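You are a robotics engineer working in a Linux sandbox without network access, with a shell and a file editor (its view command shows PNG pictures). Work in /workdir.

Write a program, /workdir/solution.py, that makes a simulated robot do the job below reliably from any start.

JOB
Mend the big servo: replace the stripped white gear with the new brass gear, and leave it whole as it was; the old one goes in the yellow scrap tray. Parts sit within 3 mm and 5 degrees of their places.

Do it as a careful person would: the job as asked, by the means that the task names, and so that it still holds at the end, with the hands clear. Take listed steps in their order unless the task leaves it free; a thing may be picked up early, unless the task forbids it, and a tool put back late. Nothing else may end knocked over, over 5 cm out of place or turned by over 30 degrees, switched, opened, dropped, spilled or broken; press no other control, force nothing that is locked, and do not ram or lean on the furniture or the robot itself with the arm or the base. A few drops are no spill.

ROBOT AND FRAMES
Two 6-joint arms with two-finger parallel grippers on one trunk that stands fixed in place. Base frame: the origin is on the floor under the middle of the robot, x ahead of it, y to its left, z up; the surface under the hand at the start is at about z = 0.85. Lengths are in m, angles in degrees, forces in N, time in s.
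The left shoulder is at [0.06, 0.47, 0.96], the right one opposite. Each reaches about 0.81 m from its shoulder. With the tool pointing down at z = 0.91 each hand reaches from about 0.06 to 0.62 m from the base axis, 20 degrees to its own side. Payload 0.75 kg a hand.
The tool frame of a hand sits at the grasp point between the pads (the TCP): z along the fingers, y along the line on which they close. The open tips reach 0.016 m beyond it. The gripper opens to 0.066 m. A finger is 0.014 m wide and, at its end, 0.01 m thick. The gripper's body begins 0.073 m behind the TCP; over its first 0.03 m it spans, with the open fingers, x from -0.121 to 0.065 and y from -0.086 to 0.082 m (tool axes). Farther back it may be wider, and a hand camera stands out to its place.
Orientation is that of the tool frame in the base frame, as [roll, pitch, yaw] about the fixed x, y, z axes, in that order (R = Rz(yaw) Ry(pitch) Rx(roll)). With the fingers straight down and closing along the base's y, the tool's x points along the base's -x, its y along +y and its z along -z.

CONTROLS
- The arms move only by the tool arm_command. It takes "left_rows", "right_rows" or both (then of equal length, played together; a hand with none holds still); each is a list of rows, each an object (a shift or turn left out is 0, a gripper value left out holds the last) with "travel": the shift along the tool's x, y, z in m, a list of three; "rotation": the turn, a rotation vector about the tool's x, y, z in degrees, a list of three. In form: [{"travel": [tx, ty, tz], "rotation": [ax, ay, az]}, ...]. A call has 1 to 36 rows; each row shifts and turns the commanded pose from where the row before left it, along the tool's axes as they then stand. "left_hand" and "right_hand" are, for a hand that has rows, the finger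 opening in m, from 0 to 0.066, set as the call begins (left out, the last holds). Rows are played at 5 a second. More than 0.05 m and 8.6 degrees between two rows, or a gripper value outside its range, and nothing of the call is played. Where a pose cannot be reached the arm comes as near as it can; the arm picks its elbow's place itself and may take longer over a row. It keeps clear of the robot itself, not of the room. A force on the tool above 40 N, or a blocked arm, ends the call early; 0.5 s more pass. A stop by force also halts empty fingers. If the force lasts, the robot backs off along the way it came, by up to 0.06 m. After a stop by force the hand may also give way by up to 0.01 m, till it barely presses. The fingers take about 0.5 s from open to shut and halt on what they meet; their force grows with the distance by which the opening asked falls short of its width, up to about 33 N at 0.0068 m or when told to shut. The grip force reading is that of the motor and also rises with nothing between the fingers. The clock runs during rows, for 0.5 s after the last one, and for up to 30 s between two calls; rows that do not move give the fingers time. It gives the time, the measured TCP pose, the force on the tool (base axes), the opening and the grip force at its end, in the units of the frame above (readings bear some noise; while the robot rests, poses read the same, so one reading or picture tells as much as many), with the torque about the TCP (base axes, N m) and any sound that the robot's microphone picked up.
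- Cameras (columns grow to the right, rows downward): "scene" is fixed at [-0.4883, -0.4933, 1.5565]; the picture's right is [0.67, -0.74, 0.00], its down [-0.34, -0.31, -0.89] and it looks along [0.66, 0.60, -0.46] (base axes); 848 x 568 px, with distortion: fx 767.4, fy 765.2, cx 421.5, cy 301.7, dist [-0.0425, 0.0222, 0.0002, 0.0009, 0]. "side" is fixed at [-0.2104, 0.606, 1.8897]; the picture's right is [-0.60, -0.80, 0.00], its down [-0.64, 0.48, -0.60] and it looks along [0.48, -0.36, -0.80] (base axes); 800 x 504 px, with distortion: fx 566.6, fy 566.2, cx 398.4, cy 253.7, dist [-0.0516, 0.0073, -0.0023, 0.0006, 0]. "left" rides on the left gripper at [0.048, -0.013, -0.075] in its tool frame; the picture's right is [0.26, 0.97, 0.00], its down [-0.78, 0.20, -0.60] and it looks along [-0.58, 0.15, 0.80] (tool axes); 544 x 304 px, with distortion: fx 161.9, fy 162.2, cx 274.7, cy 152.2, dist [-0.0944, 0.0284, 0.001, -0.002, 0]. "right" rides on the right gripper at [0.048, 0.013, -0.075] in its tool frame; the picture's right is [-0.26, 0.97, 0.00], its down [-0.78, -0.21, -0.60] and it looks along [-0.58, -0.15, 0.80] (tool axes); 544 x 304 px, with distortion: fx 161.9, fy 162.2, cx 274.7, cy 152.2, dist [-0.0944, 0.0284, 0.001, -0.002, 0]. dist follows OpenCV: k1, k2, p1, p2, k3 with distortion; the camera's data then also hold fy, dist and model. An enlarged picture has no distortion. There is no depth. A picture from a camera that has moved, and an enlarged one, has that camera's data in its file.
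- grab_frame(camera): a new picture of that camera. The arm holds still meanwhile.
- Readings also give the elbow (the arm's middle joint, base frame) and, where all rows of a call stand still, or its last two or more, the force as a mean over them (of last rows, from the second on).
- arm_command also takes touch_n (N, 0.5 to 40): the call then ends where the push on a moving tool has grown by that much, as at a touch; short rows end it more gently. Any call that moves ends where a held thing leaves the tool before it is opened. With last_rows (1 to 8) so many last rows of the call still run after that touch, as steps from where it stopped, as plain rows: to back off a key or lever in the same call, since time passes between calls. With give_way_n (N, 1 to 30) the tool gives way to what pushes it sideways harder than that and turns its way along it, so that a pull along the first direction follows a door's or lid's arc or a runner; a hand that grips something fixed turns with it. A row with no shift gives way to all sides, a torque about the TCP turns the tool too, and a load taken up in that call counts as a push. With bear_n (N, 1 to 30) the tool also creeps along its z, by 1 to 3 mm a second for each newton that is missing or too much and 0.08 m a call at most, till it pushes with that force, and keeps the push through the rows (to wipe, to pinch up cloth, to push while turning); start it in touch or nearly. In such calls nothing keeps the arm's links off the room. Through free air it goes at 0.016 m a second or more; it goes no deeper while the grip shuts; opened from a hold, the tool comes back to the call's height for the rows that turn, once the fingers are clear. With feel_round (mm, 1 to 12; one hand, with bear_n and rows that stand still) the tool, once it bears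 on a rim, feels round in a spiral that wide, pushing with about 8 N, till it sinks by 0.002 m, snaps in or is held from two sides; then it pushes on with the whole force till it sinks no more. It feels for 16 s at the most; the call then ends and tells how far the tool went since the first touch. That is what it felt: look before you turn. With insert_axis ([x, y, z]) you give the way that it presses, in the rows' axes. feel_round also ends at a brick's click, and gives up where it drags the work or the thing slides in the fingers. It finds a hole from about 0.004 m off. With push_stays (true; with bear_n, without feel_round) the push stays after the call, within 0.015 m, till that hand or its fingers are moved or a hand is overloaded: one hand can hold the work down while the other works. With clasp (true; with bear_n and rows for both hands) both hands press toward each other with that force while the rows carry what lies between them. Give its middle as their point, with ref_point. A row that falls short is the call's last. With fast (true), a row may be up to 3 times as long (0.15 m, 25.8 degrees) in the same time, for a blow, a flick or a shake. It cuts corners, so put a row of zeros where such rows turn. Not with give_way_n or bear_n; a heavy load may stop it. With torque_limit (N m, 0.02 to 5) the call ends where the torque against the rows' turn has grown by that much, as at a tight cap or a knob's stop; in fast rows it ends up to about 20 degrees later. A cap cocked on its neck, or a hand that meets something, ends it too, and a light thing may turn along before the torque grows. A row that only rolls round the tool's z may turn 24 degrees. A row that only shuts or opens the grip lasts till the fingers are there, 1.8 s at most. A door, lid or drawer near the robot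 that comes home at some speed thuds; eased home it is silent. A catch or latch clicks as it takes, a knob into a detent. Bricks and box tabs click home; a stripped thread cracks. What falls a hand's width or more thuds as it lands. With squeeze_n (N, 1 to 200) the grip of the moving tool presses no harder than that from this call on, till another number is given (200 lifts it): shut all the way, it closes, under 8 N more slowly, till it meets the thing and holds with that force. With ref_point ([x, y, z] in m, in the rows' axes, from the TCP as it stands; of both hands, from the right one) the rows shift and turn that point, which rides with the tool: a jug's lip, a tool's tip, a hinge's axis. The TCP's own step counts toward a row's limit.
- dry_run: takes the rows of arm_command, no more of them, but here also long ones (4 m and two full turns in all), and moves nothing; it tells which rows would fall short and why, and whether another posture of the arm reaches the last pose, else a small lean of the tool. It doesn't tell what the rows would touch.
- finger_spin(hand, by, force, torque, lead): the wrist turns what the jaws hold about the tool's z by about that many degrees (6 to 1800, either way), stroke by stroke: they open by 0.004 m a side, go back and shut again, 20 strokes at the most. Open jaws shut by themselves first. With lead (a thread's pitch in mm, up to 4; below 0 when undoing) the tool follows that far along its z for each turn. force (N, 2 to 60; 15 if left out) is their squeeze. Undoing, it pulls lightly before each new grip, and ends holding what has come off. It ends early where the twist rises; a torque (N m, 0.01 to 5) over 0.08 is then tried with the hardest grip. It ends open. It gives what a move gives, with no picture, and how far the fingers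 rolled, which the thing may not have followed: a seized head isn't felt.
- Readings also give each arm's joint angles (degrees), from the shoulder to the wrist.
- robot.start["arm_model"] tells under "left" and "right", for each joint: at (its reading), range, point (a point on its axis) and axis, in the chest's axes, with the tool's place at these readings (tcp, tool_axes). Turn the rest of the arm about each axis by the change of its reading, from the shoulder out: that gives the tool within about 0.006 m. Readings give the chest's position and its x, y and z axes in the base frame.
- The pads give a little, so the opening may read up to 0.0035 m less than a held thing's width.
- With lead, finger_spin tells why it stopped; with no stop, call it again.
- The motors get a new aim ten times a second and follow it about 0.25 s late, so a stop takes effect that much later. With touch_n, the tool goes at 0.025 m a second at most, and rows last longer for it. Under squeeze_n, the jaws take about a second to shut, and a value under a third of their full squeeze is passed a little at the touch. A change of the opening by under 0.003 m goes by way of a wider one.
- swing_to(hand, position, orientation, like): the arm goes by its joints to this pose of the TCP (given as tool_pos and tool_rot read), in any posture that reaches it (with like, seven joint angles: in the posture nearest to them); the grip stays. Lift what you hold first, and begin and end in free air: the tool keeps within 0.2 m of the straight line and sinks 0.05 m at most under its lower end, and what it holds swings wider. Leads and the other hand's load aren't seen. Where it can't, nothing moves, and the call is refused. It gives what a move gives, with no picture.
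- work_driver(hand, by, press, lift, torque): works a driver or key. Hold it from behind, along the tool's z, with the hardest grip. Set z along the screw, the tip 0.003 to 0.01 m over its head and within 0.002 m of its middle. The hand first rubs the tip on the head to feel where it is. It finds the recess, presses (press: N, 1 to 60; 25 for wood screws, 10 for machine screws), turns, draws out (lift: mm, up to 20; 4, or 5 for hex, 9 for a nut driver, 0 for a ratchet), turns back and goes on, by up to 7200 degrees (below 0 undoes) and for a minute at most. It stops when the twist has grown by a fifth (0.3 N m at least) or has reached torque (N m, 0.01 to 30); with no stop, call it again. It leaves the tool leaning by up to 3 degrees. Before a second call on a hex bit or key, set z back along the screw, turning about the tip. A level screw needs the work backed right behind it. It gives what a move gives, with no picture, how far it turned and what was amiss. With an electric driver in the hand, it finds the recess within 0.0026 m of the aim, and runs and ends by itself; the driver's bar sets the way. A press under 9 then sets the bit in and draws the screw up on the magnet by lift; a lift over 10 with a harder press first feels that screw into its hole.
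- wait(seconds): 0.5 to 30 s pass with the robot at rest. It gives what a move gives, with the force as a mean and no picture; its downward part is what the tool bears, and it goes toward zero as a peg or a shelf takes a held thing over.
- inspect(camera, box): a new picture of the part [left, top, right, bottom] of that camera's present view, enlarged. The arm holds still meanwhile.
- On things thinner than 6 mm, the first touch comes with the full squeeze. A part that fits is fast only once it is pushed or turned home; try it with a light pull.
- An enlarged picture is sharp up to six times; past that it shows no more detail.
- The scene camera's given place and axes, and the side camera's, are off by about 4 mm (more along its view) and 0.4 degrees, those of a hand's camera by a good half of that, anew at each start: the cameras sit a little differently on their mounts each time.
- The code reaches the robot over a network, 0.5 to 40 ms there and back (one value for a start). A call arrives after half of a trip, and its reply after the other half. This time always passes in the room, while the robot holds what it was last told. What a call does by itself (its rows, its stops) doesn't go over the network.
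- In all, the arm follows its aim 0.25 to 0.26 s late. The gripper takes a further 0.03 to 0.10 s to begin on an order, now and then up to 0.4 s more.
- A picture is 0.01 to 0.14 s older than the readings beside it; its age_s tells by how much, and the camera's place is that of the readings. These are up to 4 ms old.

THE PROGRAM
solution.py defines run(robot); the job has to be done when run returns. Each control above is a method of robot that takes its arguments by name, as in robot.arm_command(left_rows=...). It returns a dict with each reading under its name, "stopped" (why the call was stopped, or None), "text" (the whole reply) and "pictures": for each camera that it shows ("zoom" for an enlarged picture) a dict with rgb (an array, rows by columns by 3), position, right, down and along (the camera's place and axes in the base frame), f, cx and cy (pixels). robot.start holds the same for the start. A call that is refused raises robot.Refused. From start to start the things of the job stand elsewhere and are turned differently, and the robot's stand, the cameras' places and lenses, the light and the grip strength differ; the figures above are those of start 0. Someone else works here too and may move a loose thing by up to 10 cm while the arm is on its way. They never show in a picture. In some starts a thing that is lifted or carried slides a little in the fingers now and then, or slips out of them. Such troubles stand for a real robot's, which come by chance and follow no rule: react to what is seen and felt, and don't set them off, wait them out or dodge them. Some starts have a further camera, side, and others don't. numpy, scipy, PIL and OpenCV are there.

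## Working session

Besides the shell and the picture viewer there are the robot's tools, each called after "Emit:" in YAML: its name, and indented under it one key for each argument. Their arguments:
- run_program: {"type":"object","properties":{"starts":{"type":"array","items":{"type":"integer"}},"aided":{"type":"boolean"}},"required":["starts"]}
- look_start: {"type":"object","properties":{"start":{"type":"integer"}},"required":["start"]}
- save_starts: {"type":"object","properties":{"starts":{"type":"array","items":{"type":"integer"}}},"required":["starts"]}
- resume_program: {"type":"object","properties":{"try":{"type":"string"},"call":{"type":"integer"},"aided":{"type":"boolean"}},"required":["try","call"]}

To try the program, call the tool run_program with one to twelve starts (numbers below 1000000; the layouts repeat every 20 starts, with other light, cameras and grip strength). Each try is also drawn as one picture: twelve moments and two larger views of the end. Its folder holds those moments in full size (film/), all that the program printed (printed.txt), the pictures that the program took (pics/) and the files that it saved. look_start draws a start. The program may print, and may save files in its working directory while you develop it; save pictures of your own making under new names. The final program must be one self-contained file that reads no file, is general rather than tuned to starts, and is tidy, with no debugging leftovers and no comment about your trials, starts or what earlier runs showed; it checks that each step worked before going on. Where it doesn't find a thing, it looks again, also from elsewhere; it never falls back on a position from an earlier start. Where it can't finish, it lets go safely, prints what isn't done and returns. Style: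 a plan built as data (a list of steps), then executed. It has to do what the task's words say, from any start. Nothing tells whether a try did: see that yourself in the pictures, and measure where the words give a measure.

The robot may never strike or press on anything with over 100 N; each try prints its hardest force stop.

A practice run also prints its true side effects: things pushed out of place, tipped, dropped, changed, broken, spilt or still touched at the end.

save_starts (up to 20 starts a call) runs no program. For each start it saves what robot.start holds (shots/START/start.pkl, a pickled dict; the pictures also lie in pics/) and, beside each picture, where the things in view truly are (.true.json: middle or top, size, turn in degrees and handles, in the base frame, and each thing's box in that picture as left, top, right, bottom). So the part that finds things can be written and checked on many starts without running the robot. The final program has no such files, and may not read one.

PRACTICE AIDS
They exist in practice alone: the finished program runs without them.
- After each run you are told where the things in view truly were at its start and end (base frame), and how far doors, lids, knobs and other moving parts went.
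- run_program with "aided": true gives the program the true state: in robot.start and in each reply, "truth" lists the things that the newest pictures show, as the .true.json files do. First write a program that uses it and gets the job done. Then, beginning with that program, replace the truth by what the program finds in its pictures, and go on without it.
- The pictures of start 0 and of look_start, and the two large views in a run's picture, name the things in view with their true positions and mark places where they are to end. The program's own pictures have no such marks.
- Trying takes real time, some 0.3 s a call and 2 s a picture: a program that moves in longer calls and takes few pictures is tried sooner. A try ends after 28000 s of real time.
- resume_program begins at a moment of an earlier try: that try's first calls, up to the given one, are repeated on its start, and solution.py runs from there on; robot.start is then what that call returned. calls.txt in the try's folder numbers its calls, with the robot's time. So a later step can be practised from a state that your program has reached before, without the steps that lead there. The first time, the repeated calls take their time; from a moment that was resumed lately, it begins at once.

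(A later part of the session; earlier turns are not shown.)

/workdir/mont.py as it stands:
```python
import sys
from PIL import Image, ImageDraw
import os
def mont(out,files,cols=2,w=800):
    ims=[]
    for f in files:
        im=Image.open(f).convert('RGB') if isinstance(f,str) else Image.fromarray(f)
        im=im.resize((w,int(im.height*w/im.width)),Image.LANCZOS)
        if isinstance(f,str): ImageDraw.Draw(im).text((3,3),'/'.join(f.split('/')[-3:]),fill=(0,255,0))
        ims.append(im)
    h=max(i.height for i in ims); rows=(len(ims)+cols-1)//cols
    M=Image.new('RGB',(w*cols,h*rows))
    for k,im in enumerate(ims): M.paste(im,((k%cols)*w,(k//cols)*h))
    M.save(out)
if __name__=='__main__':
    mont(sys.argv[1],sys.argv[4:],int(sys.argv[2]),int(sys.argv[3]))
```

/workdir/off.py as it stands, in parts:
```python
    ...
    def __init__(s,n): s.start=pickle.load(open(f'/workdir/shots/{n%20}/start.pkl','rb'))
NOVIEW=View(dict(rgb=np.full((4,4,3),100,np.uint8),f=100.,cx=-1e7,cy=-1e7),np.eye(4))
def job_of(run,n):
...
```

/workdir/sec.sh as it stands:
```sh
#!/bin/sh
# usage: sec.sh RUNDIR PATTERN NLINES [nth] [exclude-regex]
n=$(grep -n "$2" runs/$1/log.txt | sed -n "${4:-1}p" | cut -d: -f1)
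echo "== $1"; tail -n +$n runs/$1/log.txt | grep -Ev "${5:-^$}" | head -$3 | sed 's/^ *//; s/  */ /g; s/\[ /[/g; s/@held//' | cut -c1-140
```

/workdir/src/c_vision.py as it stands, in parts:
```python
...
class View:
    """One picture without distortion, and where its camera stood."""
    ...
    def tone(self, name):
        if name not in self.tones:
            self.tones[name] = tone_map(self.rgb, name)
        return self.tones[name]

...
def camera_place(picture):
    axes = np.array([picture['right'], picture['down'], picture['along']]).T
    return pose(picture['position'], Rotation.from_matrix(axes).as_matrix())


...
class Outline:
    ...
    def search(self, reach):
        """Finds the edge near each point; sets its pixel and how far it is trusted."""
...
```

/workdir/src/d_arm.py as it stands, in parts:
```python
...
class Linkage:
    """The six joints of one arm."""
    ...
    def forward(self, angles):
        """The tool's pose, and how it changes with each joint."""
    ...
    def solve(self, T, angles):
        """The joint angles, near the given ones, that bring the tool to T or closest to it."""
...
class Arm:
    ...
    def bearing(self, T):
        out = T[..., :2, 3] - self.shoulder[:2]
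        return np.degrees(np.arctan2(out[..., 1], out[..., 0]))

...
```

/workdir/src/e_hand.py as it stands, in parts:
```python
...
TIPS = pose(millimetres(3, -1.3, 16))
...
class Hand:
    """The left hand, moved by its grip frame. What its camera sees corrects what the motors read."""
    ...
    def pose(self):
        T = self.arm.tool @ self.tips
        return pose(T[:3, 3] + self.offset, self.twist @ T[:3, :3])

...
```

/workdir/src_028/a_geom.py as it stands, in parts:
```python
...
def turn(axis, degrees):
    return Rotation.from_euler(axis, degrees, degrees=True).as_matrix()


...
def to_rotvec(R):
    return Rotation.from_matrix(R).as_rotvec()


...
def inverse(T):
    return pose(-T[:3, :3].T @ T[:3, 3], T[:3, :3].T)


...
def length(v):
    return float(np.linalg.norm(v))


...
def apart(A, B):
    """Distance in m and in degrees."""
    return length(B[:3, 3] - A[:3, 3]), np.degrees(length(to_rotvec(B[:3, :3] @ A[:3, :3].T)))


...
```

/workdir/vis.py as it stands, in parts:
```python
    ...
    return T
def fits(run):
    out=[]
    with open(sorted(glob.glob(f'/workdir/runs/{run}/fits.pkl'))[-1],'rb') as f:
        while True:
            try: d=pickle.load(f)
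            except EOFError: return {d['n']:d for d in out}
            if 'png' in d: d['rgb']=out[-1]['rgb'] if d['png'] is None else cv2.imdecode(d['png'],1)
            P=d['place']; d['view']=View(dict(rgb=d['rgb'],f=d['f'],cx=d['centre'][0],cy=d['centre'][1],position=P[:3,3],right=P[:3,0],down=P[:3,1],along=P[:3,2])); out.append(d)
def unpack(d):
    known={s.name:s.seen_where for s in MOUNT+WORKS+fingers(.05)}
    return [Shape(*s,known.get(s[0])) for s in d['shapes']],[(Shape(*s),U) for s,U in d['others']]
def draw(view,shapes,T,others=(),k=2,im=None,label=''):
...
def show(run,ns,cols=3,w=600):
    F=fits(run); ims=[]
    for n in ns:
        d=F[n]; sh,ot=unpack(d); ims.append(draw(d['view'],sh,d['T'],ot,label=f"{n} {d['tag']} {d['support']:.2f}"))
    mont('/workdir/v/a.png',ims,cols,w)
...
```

Emit:
run_program:
  starts: [140,141,142,144]
  aided: true

```text
start 140: the program ran to its end; ended at 1610 s after 432 calls; force stops 0; side effects: gear new on the floor; picture: runs/029_start140/film.png
truly, at the start (base frame, m): new brass gear middle [0.283, 0.222, 0.858], turned -12.0 degrees; black gear cover middle [0.355, 0.18, 0.912], turned -90.0 degrees; red servo horn middle [0.355, 0.161, 0.934], turned -90.0 degrees; scrap tray top [0.345, -0.05, 0.854], turned -90.0 degrees; yellow scrap tray middle [0.345, -0.05, 0.862], turned -90.0 degrees; big servo leaflet middle [0.376, 0.554, 0.983], turned -93.0 degrees; aa battery middle [0.42, -0.24, 0.857], turned -77.0 degrees; wire cutters handle middle [0.602, 0.184, 0.856], turned to -0.0 degrees (shut 0.0, open 22.0); wire cutters middle [0.603, 0.152, 0.855], turned -21.0 degrees; camera tripod middle [0.755, 0.162, 1.115], turned -39.0 degrees
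truly, at the end (base frame, m): new brass gear middle [-0.061, 0.309, 0.008], turned 82.0 degrees; black gear cover middle [0.466, 0.071, 0.862], turned -89.0 degrees; red servo horn middle [0.302, 0.092, 0.858], turned -90.0 degrees; stripped white gear middle [0.357, -0.048, 0.862], turned -62.0 degrees; scrap tray top [0.359, -0.05, 0.854], turned -93.0 degrees; yellow scrap tray middle [0.359, -0.05, 0.862], turned -93.0 degrees; wire cutters middle [0.603, 0.152, 0.855], turned -21.0 degrees; wire cutters handle middle [0.602, 0.184, 0.856], turned to -0.0 degrees (shut 0.0, open 22.0); aa battery middle [0.42, -0.24, 0.857], turned -77.0 degrees; big servo leaflet middle [0.376, 0.554, 0.983], turned -93.0 degrees
truly, parts that move: wire cutters handle turns from 0 (shut) to 22 (open) degrees: -0 at the start, -0 to -0 on the way, -0 at the end
DROP horn 5 10
Trying again: dev drop.
DROP cover 12 12
Trying again: dev drop.
DROP brass gear 16 17
Trying again: dev drop.
Trying again: the brass gear is not where it was last seen.
Trying again: the brass gear is not where it was last seen.
Trying again: the brass gear is not where it was last seen.
Trying again: there is no room for the hand.
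Trying again: the fingers missed the brass gear.
Trying again: the brass gear is not where it was last seen.
Trying again: there is no room for the hand.
Trying again: there is no room for the hand.
Trying again: the brass gear is not where it was last seen.
Trying again: the brass gear is not where it was last seen.
Trying again: the brass gear is not where it was last seen.
Trying again: there is no room for the hand.
Trying again: the brass gear is not where it was last seen.
Trying again: the brass gear is not where it was last seen.
Trying again: there is no room for the hand.
Trying again: there is no room for the hand.
Trying again: there is no room for the hand.
Trying again: the brass gear is not where it was last seen.
Trying again: the brass gear is not where it was last seen.
Stopped: the brass gear could not be brought to the servo. Not done: fit the brass gear; put the cover back; put the horn back; take the hand away.

start 141: the program ran to its end; ended at 1171 s after 534 calls; force stops 2, the hardest at 40 N; side effects: none; picture: runs/029_start141/film.png
truly, at the start (base frame, m): new brass gear middle [0.341, -0.022, 0.858], turned -106.0 degrees; black gear cover middle [0.305, 0.08, 0.912], turned -90.0 degrees; red servo horn middle [0.305, 0.061, 0.934], turned -90.0 degrees; scrap tray top [0.295, -0.15, 0.854], turned -90.0 degrees; yellow scrap tray middle [0.295, -0.15, 0.862], turned -90.0 degrees; big servo leaflet middle [0.335, 0.462, 0.983], turned -89.0 degrees; aa battery middle [0.37, -0.34, 0.857], turned -77.0 degrees; wire cutters handle middle [0.552, 0.084, 0.856], turned to -0.0 degrees (shut 0.0, open 22.0); wire cutters middle [0.553, 0.052, 0.855], turned -21.0 degrees; camera tripod middle [0.705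, 0.062, 1.115], turned -39.0 degrees
truly, at the end (base frame, m): new brass gear middle [0.305, 0.081, 0.908], turned -142.0 degrees; black gear cover middle [0.305, 0.08, 0.912], turned -90.0 degrees; red servo horn middle [0.305, 0.061, 0.934], turned -91.0 degrees; stripped white gear middle [0.292, -0.169, 0.867], turned 12.0 degrees; scrap tray top [0.295, -0.15, 0.854], turned -90.0 degrees; yellow scrap tray middle [0.295, -0.15, 0.862], turned -90.0 degrees; aa battery middle [0.37, -0.34, 0.857], turned -77.0 degrees; wire cutters middle [0.553, 0.052, 0.855], turned -21.0 degrees; wire cutters handle middle [0.552, 0.084, 0.856], turned to -0.0 degrees (shut 0.0, open 22.0); big servo leaflet middle [0.317, 0.484, 0.983], turned -112.0 degrees; camera tripod middle [0.705, 0.062, 1.115], turned -39.0 degrees
truly, parts that move: wire cutters handle turns from 0 (shut) to 22 (open) degrees: -0 at the start, -0 to -0 on the way, -0 at the end
DROP horn 9 10
Trying again: dev drop.
DROP cover 0 13
Trying again: dev drop.
Trying again: the cover is not where it was last seen.
Trying again: the left arm stopped: stopped in row 3 (left hand): the force on the tool passed its limit at 40 N (the readings are from after the stop); the commanded pose is now the measured one.
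Trying again: the left arm stopped: stopped in row 3 (left hand): the force on the tool passed its limit at 40 N (the readings are from after the stop); the commanded pose is now the measured one.
Trying again: the cover is not where it was last seen.
DROP brass gear 3 15
Trying again: dev drop.
Trying again: something is in the way of the hand.
Trying again: the cover is not where it was last seen.
Trying again: the cover is not where it was last seen.
Trying again: the cover is not where it was last seen.
The cover cannot be fitted as it is held; setting it down for a new grip.
Trying again: the cover is not where it was last seen.
Trying again: the cover is not where it was last seen.
Trying again: the cover is not where it was last seen.
Trying again: the cover is not where it was last seen.
Trying again: the cover is not where it was last seen.
DROP horn 2 8
Trying again: dev drop.
The servo is mended.

start 142: the program ran to its end; ended at 706 s after 688 calls; force stops 0; side effects: none; picture: runs/029_start142/film.png
truly, at the start (base frame, m): new brass gear middle [0.296, 0.19, 0.86], turned 31.0 degrees; black gear cover middle [0.355, 0.08, 0.912], turned -90.0 degrees; red servo horn middle [0.355, 0.061, 0.934], turned -90.0 degrees; scrap tray top [0.352, -0.035, 0.854], turned 97.0 degrees; yellow scrap tray middle [0.352, -0.035, 0.862], turned 97.0 degrees; big servo leaflet middle [0.379, 0.462, 0.983], turned -89.0 degrees; aa battery middle [0.42, -0.34, 0.857], turned -77.0 degrees; wire cutters middle [0.603, 0.052, 0.855], turned -21.0 degrees; wire cutters handle middle [0.602, 0.084, 0.856], turned to -0.0 degrees (shut 0.0, open 22.0); camera tripod middle [0.755, 0.062, 1.115], turned -39.0 degrees
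truly, at the end (base frame, m): new brass gear middle [0.296, 0.19, 0.86], turned 31.0 degrees; black gear cover middle [0.355, 0.08, 0.912], turned -90.0 degrees; red servo horn middle [0.188, 0.035, 0.057], turned 153.0 degrees; scrap tray top [0.352, -0.035, 0.854], turned 97.0 degrees; yellow scrap tray middle [0.352, -0.035, 0.862], turned 97.0 degrees; aa battery middle [0.42, -0.34, 0.857], turned -77.0 degrees; wire cutters middle [0.603, 0.052, 0.855], turned -21.0 degrees; wire cutters handle middle [0.602, 0.084, 0.856], turned to -0.0 degrees (shut 0.0, open 22.0); big servo leaflet middle [0.379, 0.462, 0.983], turned -89.0 degrees
truly, parts that move: wire cutters handle turns from 0 (shut) to 22 (open) degrees: -0 at the start, -0 to -0 on the way, -0 at the end
DROP horn 4 11
Trying again: dev drop.
Trying again: the horn was not found.
Trying again: the horn was not found.
Trying again: the horn was not found.
Trying again: the horn was not found.
Trying again: the horn was not found.
Trying again: the horn was not found.
Trying again: the horn was not found.
Trying again: the horn was not found.
Trying again: the horn was not found.
Trying again: the horn was not found.
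Trying again: the horn was not found.
Trying again: the horn was not found.
Trying again: the horn was not found.
Trying again: the horn was not found.
Trying again: the horn was not found.
Trying again: the horn was not found.
Trying again: the horn was not found.
Trying again: the horn was not found.
Trying again: the horn was not found.
Stopped: the horn could not be brought to the bench. Not done: take the horn off; take the cover off; put the white gear in the scrap tray; fit the brass gear; put the cover back; put the horn back; take the hand away.

start 144: the program ran to its end; ended at 1826 s after 326 calls; force stops 0; side effects: none; picture: runs/029_start144/film.png
truly, at the start (base frame, m): new brass gear middle [0.451, 0.117, 0.858], turned 8.0 degrees; black gear cover middle [0.355, 0.23, 0.912], turned -90.0 degrees; red servo horn middle [0.355, 0.211, 0.934], turned -90.0 degrees; scrap tray top [0.345, 0.0, 0.854], turned -90.0 degrees; big servo leaflet middle [0.371, 0.622, 0.983], turned -90.0 degrees; aa battery middle [0.42, -0.19, 0.857], turned -77.0 degrees
truly, at the end (base frame, m): new brass gear middle [0.402, 0.23, 0.863], turned -81.0 degrees; black gear cover middle [0.359, 0.099, 0.862], turned -90.0 degrees; red servo horn middle [0.279, 0.14, 0.858], turned -120.0 degrees; stripped white gear middle [0.343, -0.011, 0.863], turned -34.0 degrees; scrap tray top [0.345, 0.0, 0.854], turned -90.0 degrees; yellow scrap tray middle [0.345, 0.0, 0.862], turned -90.0 degrees; wire cutters middle [0.603, 0.202, 0.855], turned -21.0 degrees; wire cutters handle middle [0.602, 0.234, 0.856], turned to -0.0 degrees (shut 0.0, open 22.0); big servo leaflet middle [0.371, 0.622, 0.983], turned -90.0 degrees; aa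 battery middle [0.42, -0.19, 0.857], turned -77.0 degrees; camera tripod middle [0.755, 0.212, 1.115], turned -39.0 degrees
truly, parts that move: wire cutters handle turns from 0 (shut) to 22 (open) degrees: -0 at the start, -0 to -0 on the way, -0 at the end
DROP brass gear 16 19
Trying again: dev drop.
Trying again: the brass gear is not where it was last seen.
Trying again: the brass gear is not where it was last seen.
Trying again: the brass gear is not where it was last seen.
Trying again: the brass gear is not where it was last seen.
Trying again: the brass gear is not where it was last seen.
Trying again: the brass gear is not where it was last seen.
Trying again: the brass gear is not where it was last seen.
Trying again: the brass gear is not where it was last seen.
Trying again: the brass gear is not where it was last seen.
Trying again: the brass gear is not where it was last seen.
Trying again: the brass gear is not where it was last seen.
Trying again: the brass gear is not where it was last seen.
Trying again: the brass gear is not where it was last seen.
Trying again: the brass gear is not where it was last seen.
Trying again: the brass gear is not where it was last seen.
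Trying again: the brass gear is not where it was last seen.
Trying again: the brass gear is not where it was last seen.
Trying again: the brass gear is not where it was last seen.
Trying again: the brass gear is not where it was last seen.
Stopped: the brass gear could not be brought to the servo. Not done: fit the brass gear; put the cover back; put the horn back; take the hand away.
```

```bash
cd /workdir && sed -i 's/NOVIEW=View(dict(rgb=np.full((4,4,3),100,np.uint8),f=100.,cx=-1e7,cy=-1e7),np.eye(4))/NOVIEW=View(dict(rgb=np.full((4,4,3),100,np.uint8),f=100.,cx=-1e7,cy=-1e7,position=np.zeros(3),right=[1,0,0],down=[0,1,0],along=[0,0,1]))/' off.py; cat off.py; cat > cl.sh <<'E'
#!/bin/sh
# usage: cl.sh RUN PATTERN N [nth] : condensed log (best fit of each run of fits of one tag only)
python3 - "$@" <<'P'
import sys,re
run,pat,N=sys.argv[1:4]; nth=int(sys.argv[4]) if len(sys.argv)>4 else 1
L=open(f'/workdir/runs/{run}/log.txt').read().split('\n')
i=[k for k,l in enumerate(L) if re.search(pat,l)][nth-1]
out=[];grp=[]
def flush():
    if grp:
        b=max(grp,key=lambda l:float(l.split()[2])*int(l.split()[3][1:])); w=b.split(' at ')
        out.append((' '.join(b.split()[:5])+' at '+w[1] if len(w)>1 else b)+(f' x{len(grp)} last{grp[-1].split()[0]} {grp[-1].split()[2]}' if len(grp)>3 else '')); grp.clear()
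for l in L[i:]:
    l=re.sub(r'\s+',' ',l).strip().replace('[ ','[')
    if l.startswith('~') or l.startswith('= ') or not l: continue
    if l.startswith('#'):
        if grp and grp[-1].split()[1]!=l.split()[1]: flush()
        grp.append(l); continue
    flush()
    if l.startswith('easiest') and out: out[-1]+=' e'+l.split()[1]; continue
    out.append(l.replace('@held ','@').split(' F [')[0])
    if len(out)>=int(N): break
print('==',run); print('\n'.join(o[:130] for o in out))
P
E
chmod +x cl.sh; ./cl.sh 029_start144 DROP 40; ./cl.sh 029_start142 DROP 14;  ./cl.sh 029_start140 'DROP brass' 50
```

```text
from vis import *
class R:
    def __init__(s,n): s.start=pickle.load(open(f'/workdir/shots/{n%20}/start.pkl','rb'))
NOVIEW=View(dict(rgb=np.full((4,4,3),100,np.uint8),f=100.,cx=-1e7,cy=-1e7,position=np.zeros(3),right=[1,0,0],down=[0,1,0],along=[0,0,1]))
def job_of(run,n):
    J=Job(R(n)); d=pickle.load(open(f'/workdir/runs/{run}/bench.pkl','rb')); J.servo=d['servo']; J.bench=Bench(J.servo); J.bench.__dict__.update(d['bench']); b=J.bench; b.note(NOVIEW,[]); return J
def put(J,thing,x,y,yaw=0,tilt=0):
    thing.where='bench'; thing.pose=thing.resting(turn('z',yaw)@turn('y',tilt),apply(J.servo,millimetres(x,y,0)),J.bench.level)
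def bench_im(J,k=5):
    b=J.bench; im=np.zeros((*b.wood.shape,3),np.uint8); im[b.wood]=(150,120,70); im[b.other]=(90,90,160); im[b.room<0]=(220,60,60)
    im=cv2.resize(im,None,fx=k,fy=k,interpolation=0)
    P=lambda p:np.round(((p[...,:2]-b.corner)/b.CELL+.5)[...,::-1]*k).astype(np.int32)
    for s,T in J.standing_shapes():
        cv2.polylines(im,[cv2.convexHull(P(np.concatenate(s.placed(T))))],True,(255,255,255))
    return im,P
== 029_start144
DROP brass gear 16 19 [19.8 -17.0 57.5] h103 l-20
TROUBLE dev drop
> find brass gear t=199
> recognise brass gear t=199
TRUE new brass gear [47.0 0.0 -37.0] yaw -81.0 tilt 90
#111 brass 0.86 n135 h0 at [39.6 -1.3 -36.1] [69.1 73.5 79.2] x43 last#112 0.86
> take brass gear t=199
> choose_grip brass gear t=199 e332
> travel [47.7 -0.4 5.7] h9 l-50 0.0415 t=199 e342
#113 servo 0.64 n112 h0 d [-8.9 2.0 5.6] [-0.8 0.9 1.4]
#115 brass 0.28 n98 h-27 at [38.5 2.0 -30.9] [-77.4 59.6 -67.8]
TROUBLE the brass gear is not where it was last seen
> find brass gear t=233
> recognise brass gear t=233
#119 brass 0.52 n89 h0 at [-113.7 -267.1 -54.2] [16.3 -18.0 -87.4] x86 last#203 0.46
> look_over [0.4 0.2 0.9] t=233 e2
> travel [-43.6 12.9 135.6] h-180 l-10 0.066 t=233 e232
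#204 servo 0.94 n301 h0 d [-5.3 4.6 -2.6] [-0.7 -0.1 -1.1]
> recognise brass gear t=301
#246 brass 0.81 n106 h2 at [40.3 -1.1 -39.2] [60.9 79.0 71.9] x43 last#247 0.79
> take brass gear t=301
> choose_grip brass gear t=301 e347
> travel [48.4 -0.1 5.8] h10 l-51 0.0415 t=301 e466
#249 servo 0.58 n101 h0 d [-3.9 -6.6 8.4] [0.2 0.3 2.2]
#252 brass 0.25 n80 h-26 at [41.7 -5.0 -28.4] [-77.4 63.2 -68.3]
TROUBLE the brass gear is not where it was last seen
> find brass gear t=343
> recognise brass gear t=343
#273 brass 0.53 n145 h0 at [-10.1 -340.9 -47.4] [14.4 3.7 -25.0] x43 last#295 0.51
> look_over [0.4 0.2 0.9] t=343 e2
> travel [-42.8 13.1 135.6] h-180 l-10 0.066 t=343 e235
#296 servo 0.94 n300 h0 d [0.3 -0.3 0.1] [-0.0 -0.1 0.0]
> recognise brass gear t=376
#323 brass 0.89 n101 h0 at [40.3 -1.2 -39.1] [70.4 73.6 79.8] x43 last#339 0.86
> take brass gear t=376
> choose_grip brass gear t=376 e348
> travel [48.5 -0.3 5.8] h9 l-51 0.0415 t=376 e474
#341 servo 0.55 n88 h0 d [-1.4 -5.5 10.1] [0.1 4.9 2.7]
#343 brass 0.27 n89 h-27 at [43.1 -5.0 -28.3] [-78.6 58.5 -65.8]
TROUBLE the brass gear is not where it was last seen
== 029_start142
DROP horn 4 11 [-48.4 -81.3 62.0] h-90 l11
HEARD heard: thud
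TROUBLE dev drop
> find horn t=61
> recognise horn t=61
TRUE red servo horn [-167.0 -45.0 -843.0] yaw 153.0 tilt 44
> look_over [0.3 -0.0 0.9] t=61 e2
> travel [-138.4 -67.3 143.5] h-180 l-10 0.066 t=61 e15
#64 servo 0.90 n310 h0 d [2.4 9.0 3.9] [-0.3 -0.1 2.2]
> recognise horn t=65
> look_over [0.4 -0.0 0.9] t=65 e3
> travel [-32.0 -44.4 143.5] h165 l-10 0.066 t=65 e6
#65 servo 0.98 n457 h0 d [-4.1 2.9 -1.8] [0.4 0.0 -0.2]
> recognise horn t=67
== 029_start140
DROP brass gear 16 17 [-4.9 6.6 52.7] h94 l-20
HEARD heard: thud
TROUBLE dev drop
> find brass gear t=174
> recognise brass gear t=174
TRUE new brass gear [-416.0 129.0 -892.0] yaw 82.0 tilt 180
> look_over [0.4 0.2 0.9] t=174 e2
> travel [-93.8 19.8 142.3] h-180 l-10 0.066 t=174 e19
#84 servo 0.89 n248 h0 d [-9.1 -7.2 -4.8] [-0.6 0.7 -1.3]
> recognise brass gear t=178
> look_over [0.5 0.2 0.9] t=178 e2
> travel [6.2 20.2 142.3] h-180 l-10 0.066 t=178 e5
#85 servo 0.98 n383 h0 d [1.9 -0.8 3.0] [-0.5 0.9 -0.0]
> recognise brass gear t=181
> look_over [0.4 0.3 0.9] t=181 e2
> travel [-94.1 119.8 142.3] h-180 l-10 0.066 t=181 e7
#86 servo 0.91 n165 h0 d [-0.6 -2.0 -0.6] [-0.1 -1.2 -0.0]
> recognise brass gear t=184
> look_over [0.3 0.2 0.9] t=184 e2
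> travel [-193.8 19.5 142.3] h-180 l-10 0.066 t=184 e8
#87 servo 0.86 n185 h0 d [-2.4 4.9 -5.0] [1.0 -0.6 -0.2]
> recognise brass gear t=187
> look_over [0.4 0.1 0.9] t=187 e2
> travel [-93.4 -80.2 142.3] h-180 l-10 0.066 t=187 e7
#88 servo 0.88 n171 h0 d [2.1 -0.6 3.4] [0.6 0.6 0.6]
> recognise brass gear t=190
> look_over [0.5 0.2 0.9] t=190 e2
> travel [40.7 12.7 142.3] h-180 l-10 0.066 t=190 e9
#89 servo 0.97 n305 h0 d [0.6 -0.6 7.2] [-1.2 1.3 -0.6]
> recognise brass gear t=194
> look_over [0.4 0.3 0.9] t=194 e3
> travel [-24.8 101.5 142.3] h-165 l-10 0.066 t=194 e8
#90 servo 0.98 n299 h0 d [-0.6 -2.8 0.3] [-0.5 -0.4 0.1]
> recognise brass gear t=197
> look_over [0.3 0.3 0.9] t=197 e2
> travel [-154.6 124.6 142.3] h-180 l-10 0.066 t=197 e7
#91 servo 0.78 n67 h0 d [-1.2 0.2 -3.3] [1.4 0.5 0.2]
> recognise brass gear t=200
#94 brass 0.84 n147 h0 at [-16.2 -299.9 -52.5] [31.4 -1.7 5.5] x4 last#95 0.81
> take brass gear t=200
> choose_grip brass gear t=200 e587
> travel [-15.8 -308.5 4.0] h95 l-29 0.0415 t=200 e32
#96 servo 0.00 n0 h0 d [0.0 0.0 0.0] [0.0 0.0 0.0]
#99 brass 0.01 n3 h-2 at [-24.8 -302.4 -46.2] [31.3 -3.4 7.4]
TROUBLE the brass gear is not where it was last seen
> find brass gear t=212
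> recognise brass gear t=212
#126 brass 0.91 n290 h0 at [31.2 -248.4 -40.1] [38.4 35.8 89.3] x43 last#143 0.86
> take brass gear t=212
> choose_grip brass gear t=212
```

```bash
cd /workdir && grep -l "left the\|leaves\|left fingers" runs/02[2-8]*/log.txt; grep -h "STOPPED" runs/02[2-8]*/log.txt | sed 's/^ *//' | cut -c1-200 | sort | uniq -c; for r in 027_start115 027_start133; do grep -n -B6 -A12 "STOPPED" runs/$r/log.txt | grep -v "#" | sed 's/  */ /g' | cut -c1-140; done
```

```text
runs/027_start115/log.txt
runs/027_start133/log.txt
      1 STOPPED stopped in row 1 (left hand): the held thing left the tool; the commanded pose is now the measured one
      6 STOPPED stopped in row 2 (left hand): the force on the tool passed its limit at 40 N (the readings are from after the stop); the commanded pose is now the measured one
      1 STOPPED stopped in row 2 (left hand): the force on the tool passed its limit at 42 N (the readings are from after the stop); the commanded pose is now the measured one
      1 STOPPED stopped in row 2 (left hand): the held thing left the tool; the commanded pose is now the measured one
      1 STOPPED stopped in row 3 (left hand): the arm was blocked (hand on something outside); the commanded pose is now the measured one
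      1 STOPPED stopped in row 7 (left hand): the arm was blocked (hand on something outside); the commanded pose is now the measured one
      1 STOPPED stopped in row 9 (left hand): the held thing left the tool; the commanded pose is now the measured one
254- @held brass gear w24.8 grip [ 0.4 -0.3 0.5] [ 0.8 0.1 -0.2] off [-76.0 48.6 -50.5] [ 1.8 -0.1 109.6] F [0.8, -2.1, 6.7]
255- > lift brass gear t=202
256- ~ miss [-0.3 1.4 -3.4] dz35 sag [-0.1 -0.5 0.3 -0.0 -0.4 -0.1] w [ 1.0 -1.0 -1.0 1.0 1.0 -1.0] F [-0.1, 1.1, -10.1]
257- @held brass gear w0.0 grip [ 0.4 -0.3 0.5] [ 0.8 0.1 -0.2] off [-76.5 50.3 -18.6] [ 2.7 -0.6 109.7] F [-0.1, 1.1, -10.1]
258- TROUBLE the brass gear has left the fingers
259: STOPPED stopped in row 2 (left hand): the held thing left the tool; the commanded pose is now the measured one
260- > find brass gear t=206
261- > recognise brass gear t=206
266- > take brass gear t=206
267- > choose_grip brass gear t=206
269- = [ 0.0 0.0 7.0] [116.4 116.4 -20.5]
270- > travel [-76.6 48.6 2.1] h-163 l-19 0.0415 t=206
--
302- @held brass gear w24.6 grip [-0.3 -0.2 0.7] [-0.0 -0.1 0.2] off [-78.2 49.3 -18.3] [ 1.6 -0.1 107.6] F [0.2, 1.4, -9.7]
303- > put_on brass gear t=224
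304- > travel [-0.2 5.6 54.8] h90 l-20 t=224
306: STOPPED stopped in row 9 (left hand): the held thing left the tool; the commanded pose is now the measured one
307- TROUBLE the left arm stopped: stopped in row 9 (left hand): the held thing left the tool; the commanded pose is now the measured one
308- TROUBLE the left arm stopped: stopped in row 9 (left hand): the held thing left the tool; the commanded pose is now the measured one
309- > find brass gear t=228
310- > recognise brass gear t=228
311- TRUE new brass gear [-48.0 -14.0 -38.0] yaw 136.0 tilt 161
318- > look_over [ 0.4 0.1 0.9] t=228
230- @held brass gear w25.6 grip [ 3.2 -0.3 2.3] [-0.2 -9.0 0.1] off [ -26.7 -132.4 -26.1] [ 0.3 0.9 23.7] F [0.2, 1.6, -9.0]
231- > put_on brass gear t=162
232- > travel [-0.3 8.3 52.0] h90 l-29 t=162
234: STOPPED stopped in row 1 (left hand): the held thing left the tool; the commanded pose is now the measured one
235- TROUBLE the left arm stopped: stopped in row 1 (left hand): the held thing left the tool; the commanded pose is now the measured one
236- TROUBLE the left arm stopped: stopped in row 1 (left hand): the held thing left the tool; the commanded pose is now the measured one
237- ~ miss [ 0.8 -0.4 1.1] dz14 sag [ 0.0 -0.9 -0.2 0.1 0.1 0.1] w [-1.0 -1.0 -1.0 -0.1 1.0 -0.3] F [-0.8, -0.2, -8.0]
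238- > find brass gear t=165
239- > recognise brass gear t=165
244- > take brass gear t=165
245- > choose_grip brass gear t=165
```

```bash
cd /workdir && cat slides.py; for r in 025 026 027 028; do python3 slides.py $r; done | cut -c1-190
```

```text
import sys,glob,re,numpy as np
for f in sorted(glob.glob(f'runs/{sys.argv[1]}*/log.txt')):
    last=None;ctx=''
    for i,l in enumerate(open(f)):
        if l.strip().startswith('> '): 
            ctx=l.strip()[:28]
            if l.strip().startswith('> take'): last=None
        m=re.search(r'@held (.*) w([\d.]+) grip \[(.*?)\] \[(.*?)\]',l)
        if m:
            v=np.array([float(x) for x in (m[3]+' '+m[4]).split()]); w=float(m[2])
            if last is not None and last[0]==m[1]:
                d=v-last[1]
                if np.linalg.norm(d[:3])>(float(sys.argv[2]) if len(sys.argv)>2 else 1.5) or np.linalg.norm(d[3:])>4 or abs(w-last[2])>1: print(f.split('/')[1],i+1,m[1],ctx,'dw %.1f'%(w-last[2]),d.round(1))
            last=(m[1],v,w)
025_start43 137 cover > travel [85.0 -2.2 -2.7] h- dw 0.0 [ 0.3 -0.2 -2.4  1.  -2.4  0.3]
026_start107 141 cover > travel [-85.1 -22.2  -4.5] dw 0.0 [ 0.2  0.  -2.6 -0.1 -1.8 -0.3]
026_start107 359 cover > lift cover t=242 dw 0.0 [ 0.9 -0.1 -5.6  0.4 -5.1  0.3]
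026_start109 426 cover > engage cover [ 0.0  0.0  0 dw -0.1 [ 0.1  0.2 -2.  -1.6 -2.7 -0.5]
026_start111 183 white gear > travel [  -8.1 -234.6   28 dw 0.0 [-0.7  0.  -2.4 -0.3  0.7 -0.1]
026_start112 134 cover > travel [ -65.0 -141.9   -3 dw 0.0 [ 0.2 -0.  -2.1  0.2 -2.4 -0.1]
026_start112 250 brass gear > lift brass gear t=170 dw 0.0 [-0.9  0.  -1.8 -0.3 -0.2  0. ]
026_start112 259 brass gear > travel [-0.2  6.5 56.7] h9 dw 0.0 [-0.8  0.  -1.6 -0.1  0.7  0.1]
026_start112 386 cover > travel [  0.0  13.2  58.8] dw 0.0 [-0.4 -0.  -1.5  0.1 -4.2  0. ]
026_start115 286 brass gear > travel [-0.4  6.6 53.6] h9 dw -1.3 [-0.3  0.  -0.5 -2.4  0.1 -4.9]
027_start103 98 horn > travel [85.1 50.0 -8.9] h0 dw 0.0 [  0.7  -0.2  -2.8   2.3   0.6 -11.2]
027_start103 199 white gear > travel [  -7.1 -237.2   39 dw 0.0 [ 1.2  0.2 -1.8 -2.4  2.3  1.1]
027_start103 700 horn > travel [85.2 50.2 -7.7] h0 dw -0.4 [  1.    0.   -5.6   2.1   0.6 -10.5]
027_start106 246 brass gear > travel [-0.2  5.5 55.2] h9 dw -0.3 [-0.2 -0.1 -0.2  1.6 -0.3  3.8]
027_start106 344 cover > travel [  0.0  13.6  58.9] dw 0.0 [ 0.2  0.  -3.1 -0.1 -4.   0. ]
027_start115 91 horn > travel [84.1 30.0 -8.2] h0 dw -0.5 [ 0.9 -0.3 -4.1 -1.4  1.4 11.3]
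027_start115 136 cover > travel [-85.0 -92.1  -3.7] dw 0.0 [ 0.  -0.1 -1.9  0.3 -2.9  0. ]
027_start115 257 brass gear > lift brass gear t=202 dw -24.8 [0. 0. 0. 0. 0. 0.]
027_start115 1015 brass gear > lift brass gear t=602 dw 0.0 [-0.4  0.6  3.9 -0.6 -1.4 -0.2]
027_start115 1024 brass gear > travel [  0.6   2.8  48.8] dw 0.0 [-0.1  0.5  3.2 -0.5  0.5 -0.2]
027_start115 1036 brass gear > travel [-83.9  15.6 -17.4] dw 0.0 [ 0.   0.4  3.1 -0.3  0.2 -0.1]
027_start118 193 white gear > travel [  -7.3 -236.2   26 dw 0.1 [-1.5  0.1 -2.8 -0.2  1.6  0.2]
027_start118 464 cover > travel [  0.1  12.9  57.6] dw 0.0 [ 0.  -0.1 -1.9 -0.1 -1.9  0.1]
027_start123 201 white gear > travel [  -8.1 -233.5   41 dw 0.0 [ 3.3 -1.   6.   2.9 -0.3  1.2]
027_start129 438 horn > travel [  0.4 -19.9  54.1] dw 0.0 [ 0.7  0.1 -3.  -0.7  0.8  0.4]
027_start135 190 white gear > travel [  -7.0 -237.5   39 dw 0.0 [ 0.9 -0.2 -1.6  0.1  0.5  0.2]
028_start102 360 brass gear > press_home brass gear t=24 dw 0.0 [ -0.1   0.4   0.1  -3.    0.2 -10.6]
028_start103 351 cover > travel [  0.0  14.0  60.1] dw 0.0 [ 0.   0.  -1.7  0.1 -2.3 -0.1]
028_start117 196 white gear > travel [  -6.6 -238.8   41 dw 0.0 [ 1.1 -0.2 -1.9  0.6  1.   0.5]
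028_start133 361 brass gear > lift brass gear t=256 dw -0.1 [ 0.1 -0.2 -0.2  1.5  0.1  6. ]
028_start133 493 cover > lift cover t=356 dw 0.0 [ 0.3 -0.1 -2.2  0.4 -1.2  0.3]
```

```bash
cd /workdir && python3 - <<'E'
from vis import *
import vis
F=fits('029_start144'); G=fits('029_start140'); ims=[]
for FF,ns in ((F,[112,113,115]),(G,[94,126])):
  for n in ns:
    d=FF[n]; sh,ot=unpack(d); ims.append(draw(d['view'],sh,d['T'],ot,label=f"{n} {d['tag']} {d['support']:.2f}"))
mont('/workdir/v/a.png',ims,3,600)
E
```

```text
bash:  7368 Killed                     python3 - <<'E'
from vis import *
import vis
F=fits('029_start144'); G=fits('029_start140'); ims=[]
for FF,ns in ((F,[112,113,115]),(G,[94,126])):
  for n in ns:
    d=FF[n]; sh,ot=unpack(d); ims.append(draw(d['view'],sh,d['T'],ot,label=f"{n} {d['tag']} {d['support']:.2f}"))
mont('/workdir/v/a.png',ims,3,600)
E
```

View /workdir/v/a.png

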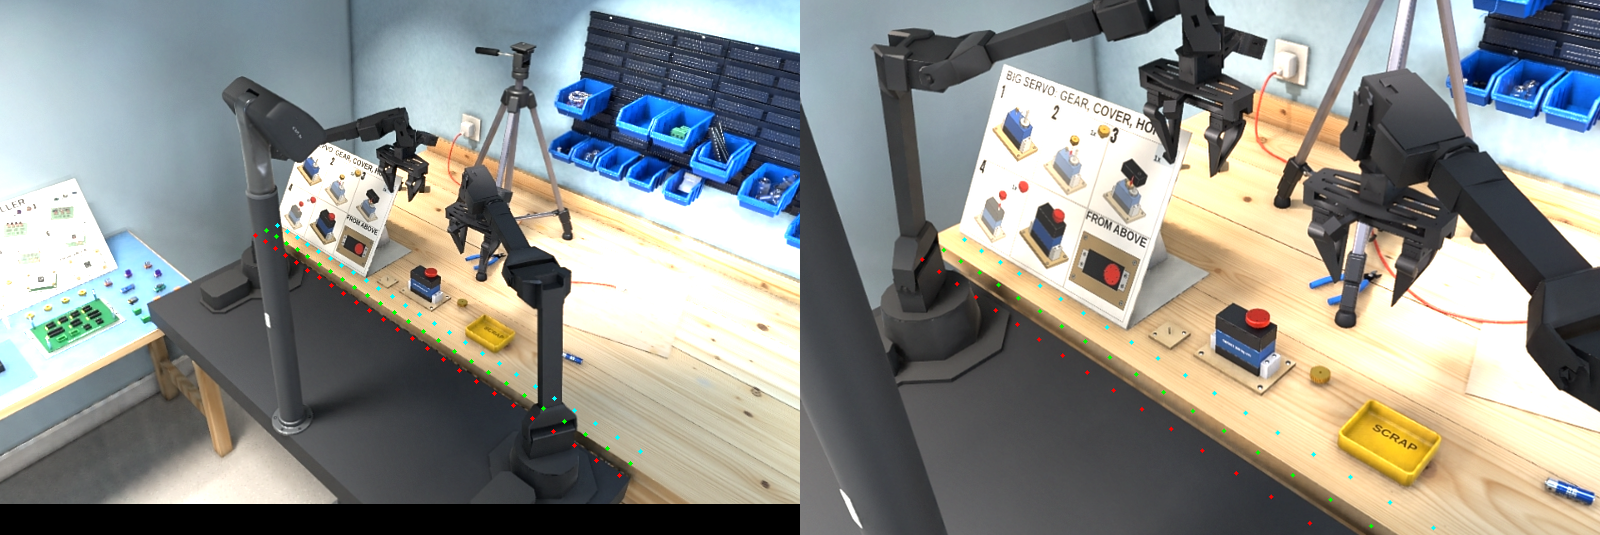

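```bash
cd /workdir && python3 - <<'E'
s=open('vis.py').read()
a=s.index('def fits(run):'); b=s.index('def unpack')
s=s[:a]+'''def fits(run,ns=None,keep=None):
    out={}; png=None
    with open(sorted(glob.glob(f'/workdir/runs/{run}/fits.pkl'))[-1],'rb') as f:
        while True:
            try: d=pickle.load(f)
            except EOFError: return out
            if d['png'] is not None: png=d['png']
            if ns is not None and d['n']>max(ns): return out
            if (ns is None or d['n'] in ns) and (keep is None or keep(d)):
                P=d['place']; d['rgb']=cv2.imdecode(png,1)
                d['view']=View(dict(rgb=d['rgb'],f=d['f'],cx=d['centre'][0],cy=d['centre'][1],position=P[:3,3],right=P[:3,0],down=P[:3,1],along=P[:3,2])); out[d['n']]=d
def shows(pairs,cols=3,w=600):
    ims=[]
    for run,ns in pairs:
        F=fits(run,ns)
        for n in ns:
            d=F[n]; sh,ot=unpack(d); ims.append(draw(d['view'],sh,d['T'],ot,label=f"{n} {d['tag']} {d['support']:.2f}"))
    mont('/workdir/v/a.png',ims,cols,w)
'''+s[b:]
s=s.replace("F=fits(run); ims=[]","F=fits(run,ns); ims=[]")
open('vis.py','w').write(s)
E
python3 -c "
from vis import *
shows([('029_start144',[112,113,115]),('029_start140',[94,126])],3,560)"; du -sh runs; df -h /workdir | tail -1; free -m
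```

```text
4.4G	runs
/dev/vda        252G  6.1G   76G   8% /
               total        used        free      shared  buff/cache   available
Mem:            3987         413        3432          13         371        3574
Swap:              0           0           0
```

View /workdir/v/a.png

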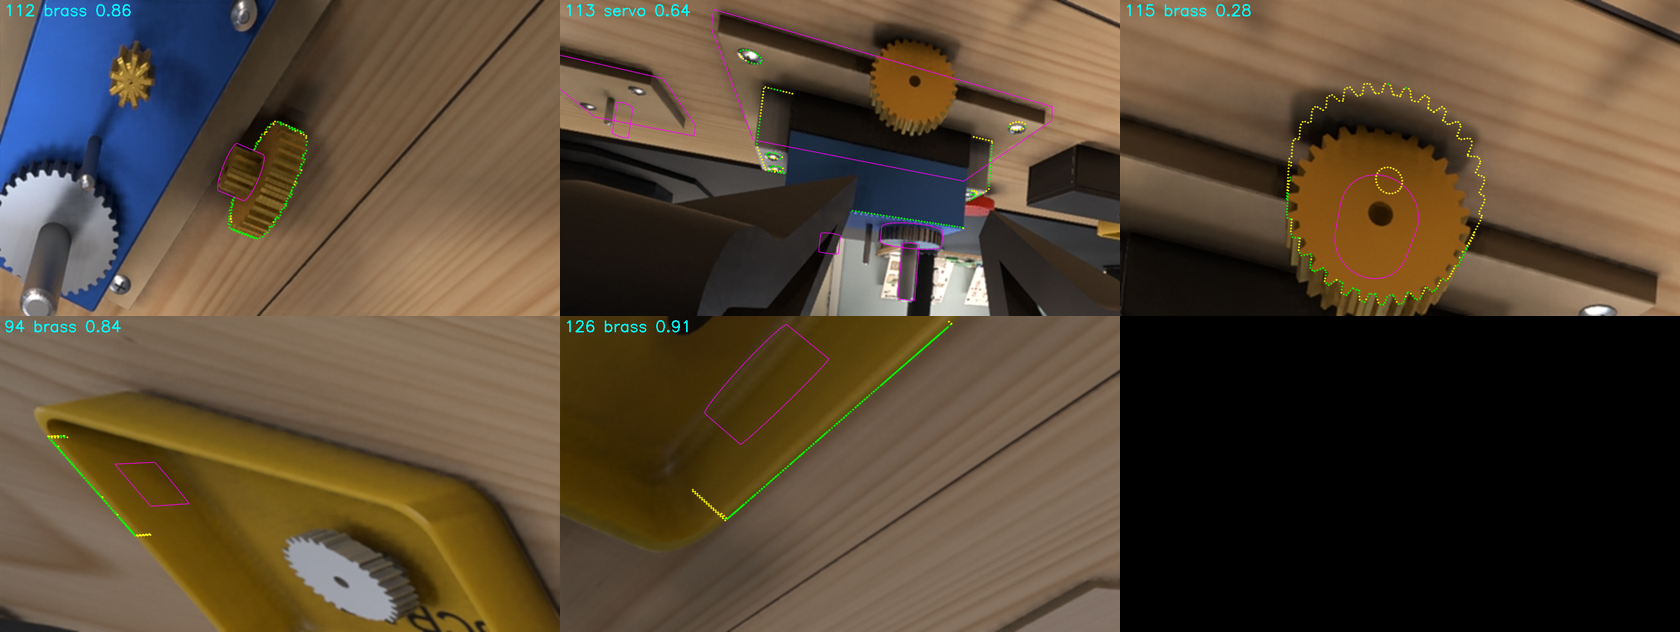

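```bash
cd /workdir && cat > hid.py <<'E'
from vis import *
from scipy.optimize import least_squares
def data(run):
    d=f'/workdir/runs/{run}'; n=int(run.split('start')[1])
    if os.path.exists(d+'/hid.pkl'): return pickle.load(open(d+'/hid.pkl','rb'))
    st=pickle.load(open(f'/workdir/shots/{n%20}/start.pkl','rb'))
    class R: start=st
    hand=Hand(R); lk=hand.arm.linkage
    pics=[json.load(open(f)) for f in sorted(glob.glob(d+'/pics/*_zoom.json'))]
    rows=[];k=0;ang=hand.arm.angles; S=pickle.load(open(d+'/bench.pkl','rb'))['servo']
    with open(d+'/fits.pkl','rb') as f:
        while True:
            try: e=pickle.load(f)
            except EOFError: break
            if e['tag']!='servo' or e['support']<.75 or e['count']<100 or abs(e['prior']-S).max()>1e-9 or e['turn_sd'][0]<1: continue
            m=[j for j in range(k,len(pics)) if abs(pics[j]['f']-e['f'])<.06 and abs(pics[j]['cx']-e['centre'][0])<.06 and abs(pics[j]['cy']-e['centre'][1])<.06 and length(pics[j]['position']-e['place'][:3,3])<.04]
            if not m: continue
            k=m[0]; tool=camera_place(pics[k])@inverse(hand.mount)
            a=hand.arm.angles.copy(); a[0]=np.radians(90+hand.arm.bearing(tool)-90); best=None
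            for r in (-2.5,-1.2,0,1.2,2.5):
                for a0 in (a[0],-a[0]):
                    b=a.copy(); b[0]=a0; b[5]=r; b=lk.solve(tool,b); err=apart(lk.forward(b)[0],tool)
                    if err[0]<1e-4 and err[1]<.1 and (best is None or abs(b[3])<abs(best[3])): best=b
                if best is not None and abs(best[3])<1.3: break
            if best is None: continue
            rows.append(dict(n=e['n'],angles=best,tool=tool,cam=inverse(e['T'])@e['place'],d=inverse(e['prior'])@e['T'],count=e['count']))
    out=(rows,S,hand.mount,lk.__dict__); pickle.dump(out,open(d+'/hid.pkl','wb')); return out
def err(A,B): return np.r_[(A[:3,3]-B[:3,3])*1000,np.degrees(to_rotvec(A[:3,:3]@B[:3,:3].T))]
if __name__=='__main__':
  for d in sorted(sum([glob.glob(f'/workdir/runs/{a}*') for a in sys.argv[1:]],[])):
    run=d.split('/')[-1]; rows,S,mount,L=data(run); lk=Linkage.__new__(Linkage); lk.__dict__=L
    tips=inverse(mount)@TIPS
    def res(p):
        Sx=pose(S[:3,3]+p[6:9]/1000,turn('z',p[9])@S[:3,:3])
        return np.array([err(Sx@r['cam']@tips,lk.forward(r['angles']+np.radians(p[:6]))[0]@TIPS) for r in rows])
    W=np.r_[1,1,1,3,3,3]
    sol=least_squares(lambda p:np.r_[(res(p)*W).ravel(),p[:6]*.5,p[6:]*.1],np.zeros(10),loss='soft_l1',f_scale=2)
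    E=res(sol.x); E0=res(np.zeros(10))
    print(run,len(rows),'off',sol.x.round(1),'\n   raw sd',E0.std(0).round(1),'res sd',E.std(0).round(1),'max',abs(E).max(0).round(1))
E
python3 hid.py 029 028
```

```text
028_start102 13 off [-1.60 -0.20  1.10  3.80 -2.50  2.80 -1.60 -5.60 -1.70  0.20] 
   raw sd [ 3.10  4.60  4.10  0.30  0.60  0.80] res sd [ 1.10  1.00  0.80  0.20  0.40  0.20] max [ 2.50  2.10  1.90  0.40  1.00  0.50]
028_start103 12 off [-0.90 -0.60  0.20  4.20  1.00 -1.10  1.50 -5.80  1.40 -0.20] 
   raw sd [ 2.40  1.40  1.70  0.50  0.40  0.50] res sd [ 1.70  1.10  0.70  0.20  0.30  0.10] max [ 2.50  2.50  1.20  0.60  0.50  0.20]
028_start109 12 off [-0.60 -0.20  0.70  1.10  1.50 -0.80 -4.60  1.50 -1.30  0.20] 
   raw sd [ 1.30  0.90  1.00  0.50  0.40  0.30] res sd [ 1.40  1.20  0.80  0.30  0.40  0.20] max [ 3.00  2.80  1.90  0.60  1.00  0.40]
028_start115 12 off [-0.90 -0.00  0.00  0.40  0.80  0.20 -5.10  2.00  1.20  1.20] 
   raw sd [ 1.20  1.20  0.70  0.30  0.50  0.20] res sd [ 1.10  0.80  0.60  0.20  0.50  0.10] max [ 2.00  1.70  1.40  0.50  1.40  0.20]
028_start117 14 off [-0.60  0.50  0.60 -0.40  0.00 -0.40 -1.80 -1.20  0.90  0.40] 
   raw sd [ 2.50  0.90  0.90  0.40  0.30  0.20] res sd [ 2.40  0.70  0.80  0.40  0.30  0.20] max [ 3.70  1.10  2.50  1.10  1.00  0.50]
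028_start133 15 off [-2.30  0.10 -0.70  5.50 -0.10 -1.40 -6.70 -2.40  1.80  1.00] 
   raw sd [ 2.80  1.70  2.50  0.50  0.60  0.80] res sd [ 3.30  1.90  0.40  0.20  0.30  0.20] max [ 6.70  4.00  1.10  0.50  0.50  0.30]
029_start140 70 off [  0.20  -1.20   2.40  -0.90  -0.90   3.10 -21.00   3.50 -13.70   0.90] 
   raw sd [ 3.20  2.00  4.50  0.80  0.80  0.40] res sd [ 2.20  2.00  3.90  0.60  0.90  0.30] max [  7.20   4.80  10.00   2.60   2.10   1.30]
029_start141 27 off [ 0.60 -0.10 -0.30 -2.30 -0.80  0.20 -1.50 12.80  9.30  0.60] 
   raw sd [ 3.80  3.00  3.10  0.40  0.70  0.50] res sd [ 2.80  1.50  1.50  0.20  0.60  0.20] max [ 5.50  5.30  5.10  0.60  1.60  0.30]
029_start142 193 off [-0.80  0.60  0.90  3.10 -3.20  3.80  3.30 -5.80  2.10  0.20] 
   raw sd [ 3.20  1.20  1.20  0.60  0.60  0.30] res sd [ 1.20  1.00  1.00  0.20  0.20  0.20] max [ 3.20  2.80  3.10  0.40  0.70  0.40]
029_start144 27 off [ 0.30  0.80 -0.40 -2.30  0.70 -1.50  2.80  0.20 -5.80 -0.80] 
   raw sd [ 1.10  1.60  1.30  0.20  0.30  0.30] res sd [ 1.10  1.40  0.50  0.10  0.30  0.10] max [ 3.00  6.60  1.20  0.30  0.60  0.20]
```

```bash
cd /workdir && python3 -c "
from vis import *
F=fits('029_start144',[113,114,115,116,249,252]); ims=[]
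for n in (113,114,249,252):
    d=F[n]; sh,ot=unpack(d); ims.append(draw(d['view'],sh,d['prior'],ot,label=f'{n} prior'))
d=F[114]; t=d['view'].tone('brass'); ims.append(np.repeat(np.clip(t*2+100,0,255).astype(np.uint8)[...,None],3,2))
mont('v/a.png',ims,3,560)"; ./sec.sh 029_start144 'travel .*47.7' 8
```

```text
== 029_start144
> travel [47.7 -0.4 5.7] h9 l-50 0.0415 t=199
easiest 342 #0/12
~ miss [2.0 -0.4 2.9] dz-58 sag [0.1 -1.2 0.8 -0.3 -0.5 -0.2] w [1.0 1.0 -1.0 -1.0 1.0 -1.0] F [-20.8, 7.4, -0.3]
#113 servo 0.64 n112 h0 d [-8.9 2.0 5.6] [-0.8 0.9 1.4] 
#114 servo 0.63 n111 h0 d [-9.0 2.1 5.6] [-1.0 1.1 1.6] 
#115 brass 0.28 n98 h-27 d [-2.8 -5.5 -0.5] [0.1 0.2 0.5] at [38.5 2.0 -30.9] [-77.4 59.6 -67.8]
#116 brass 0.28 n98 h-27 d [-3.3 -5.1 -0.9] [0.3 0.9 -3.3] at [38.2 2.1 -31.1] [-76.8 60.0 -68.2]
#117 brass 0.21 n57 h-24 d [-3.8 -9.7 -3.1] [2.3 2.2 -0.3] at [35.7 3.8 -27.3] [-77.8 56.5 -73.6]
```

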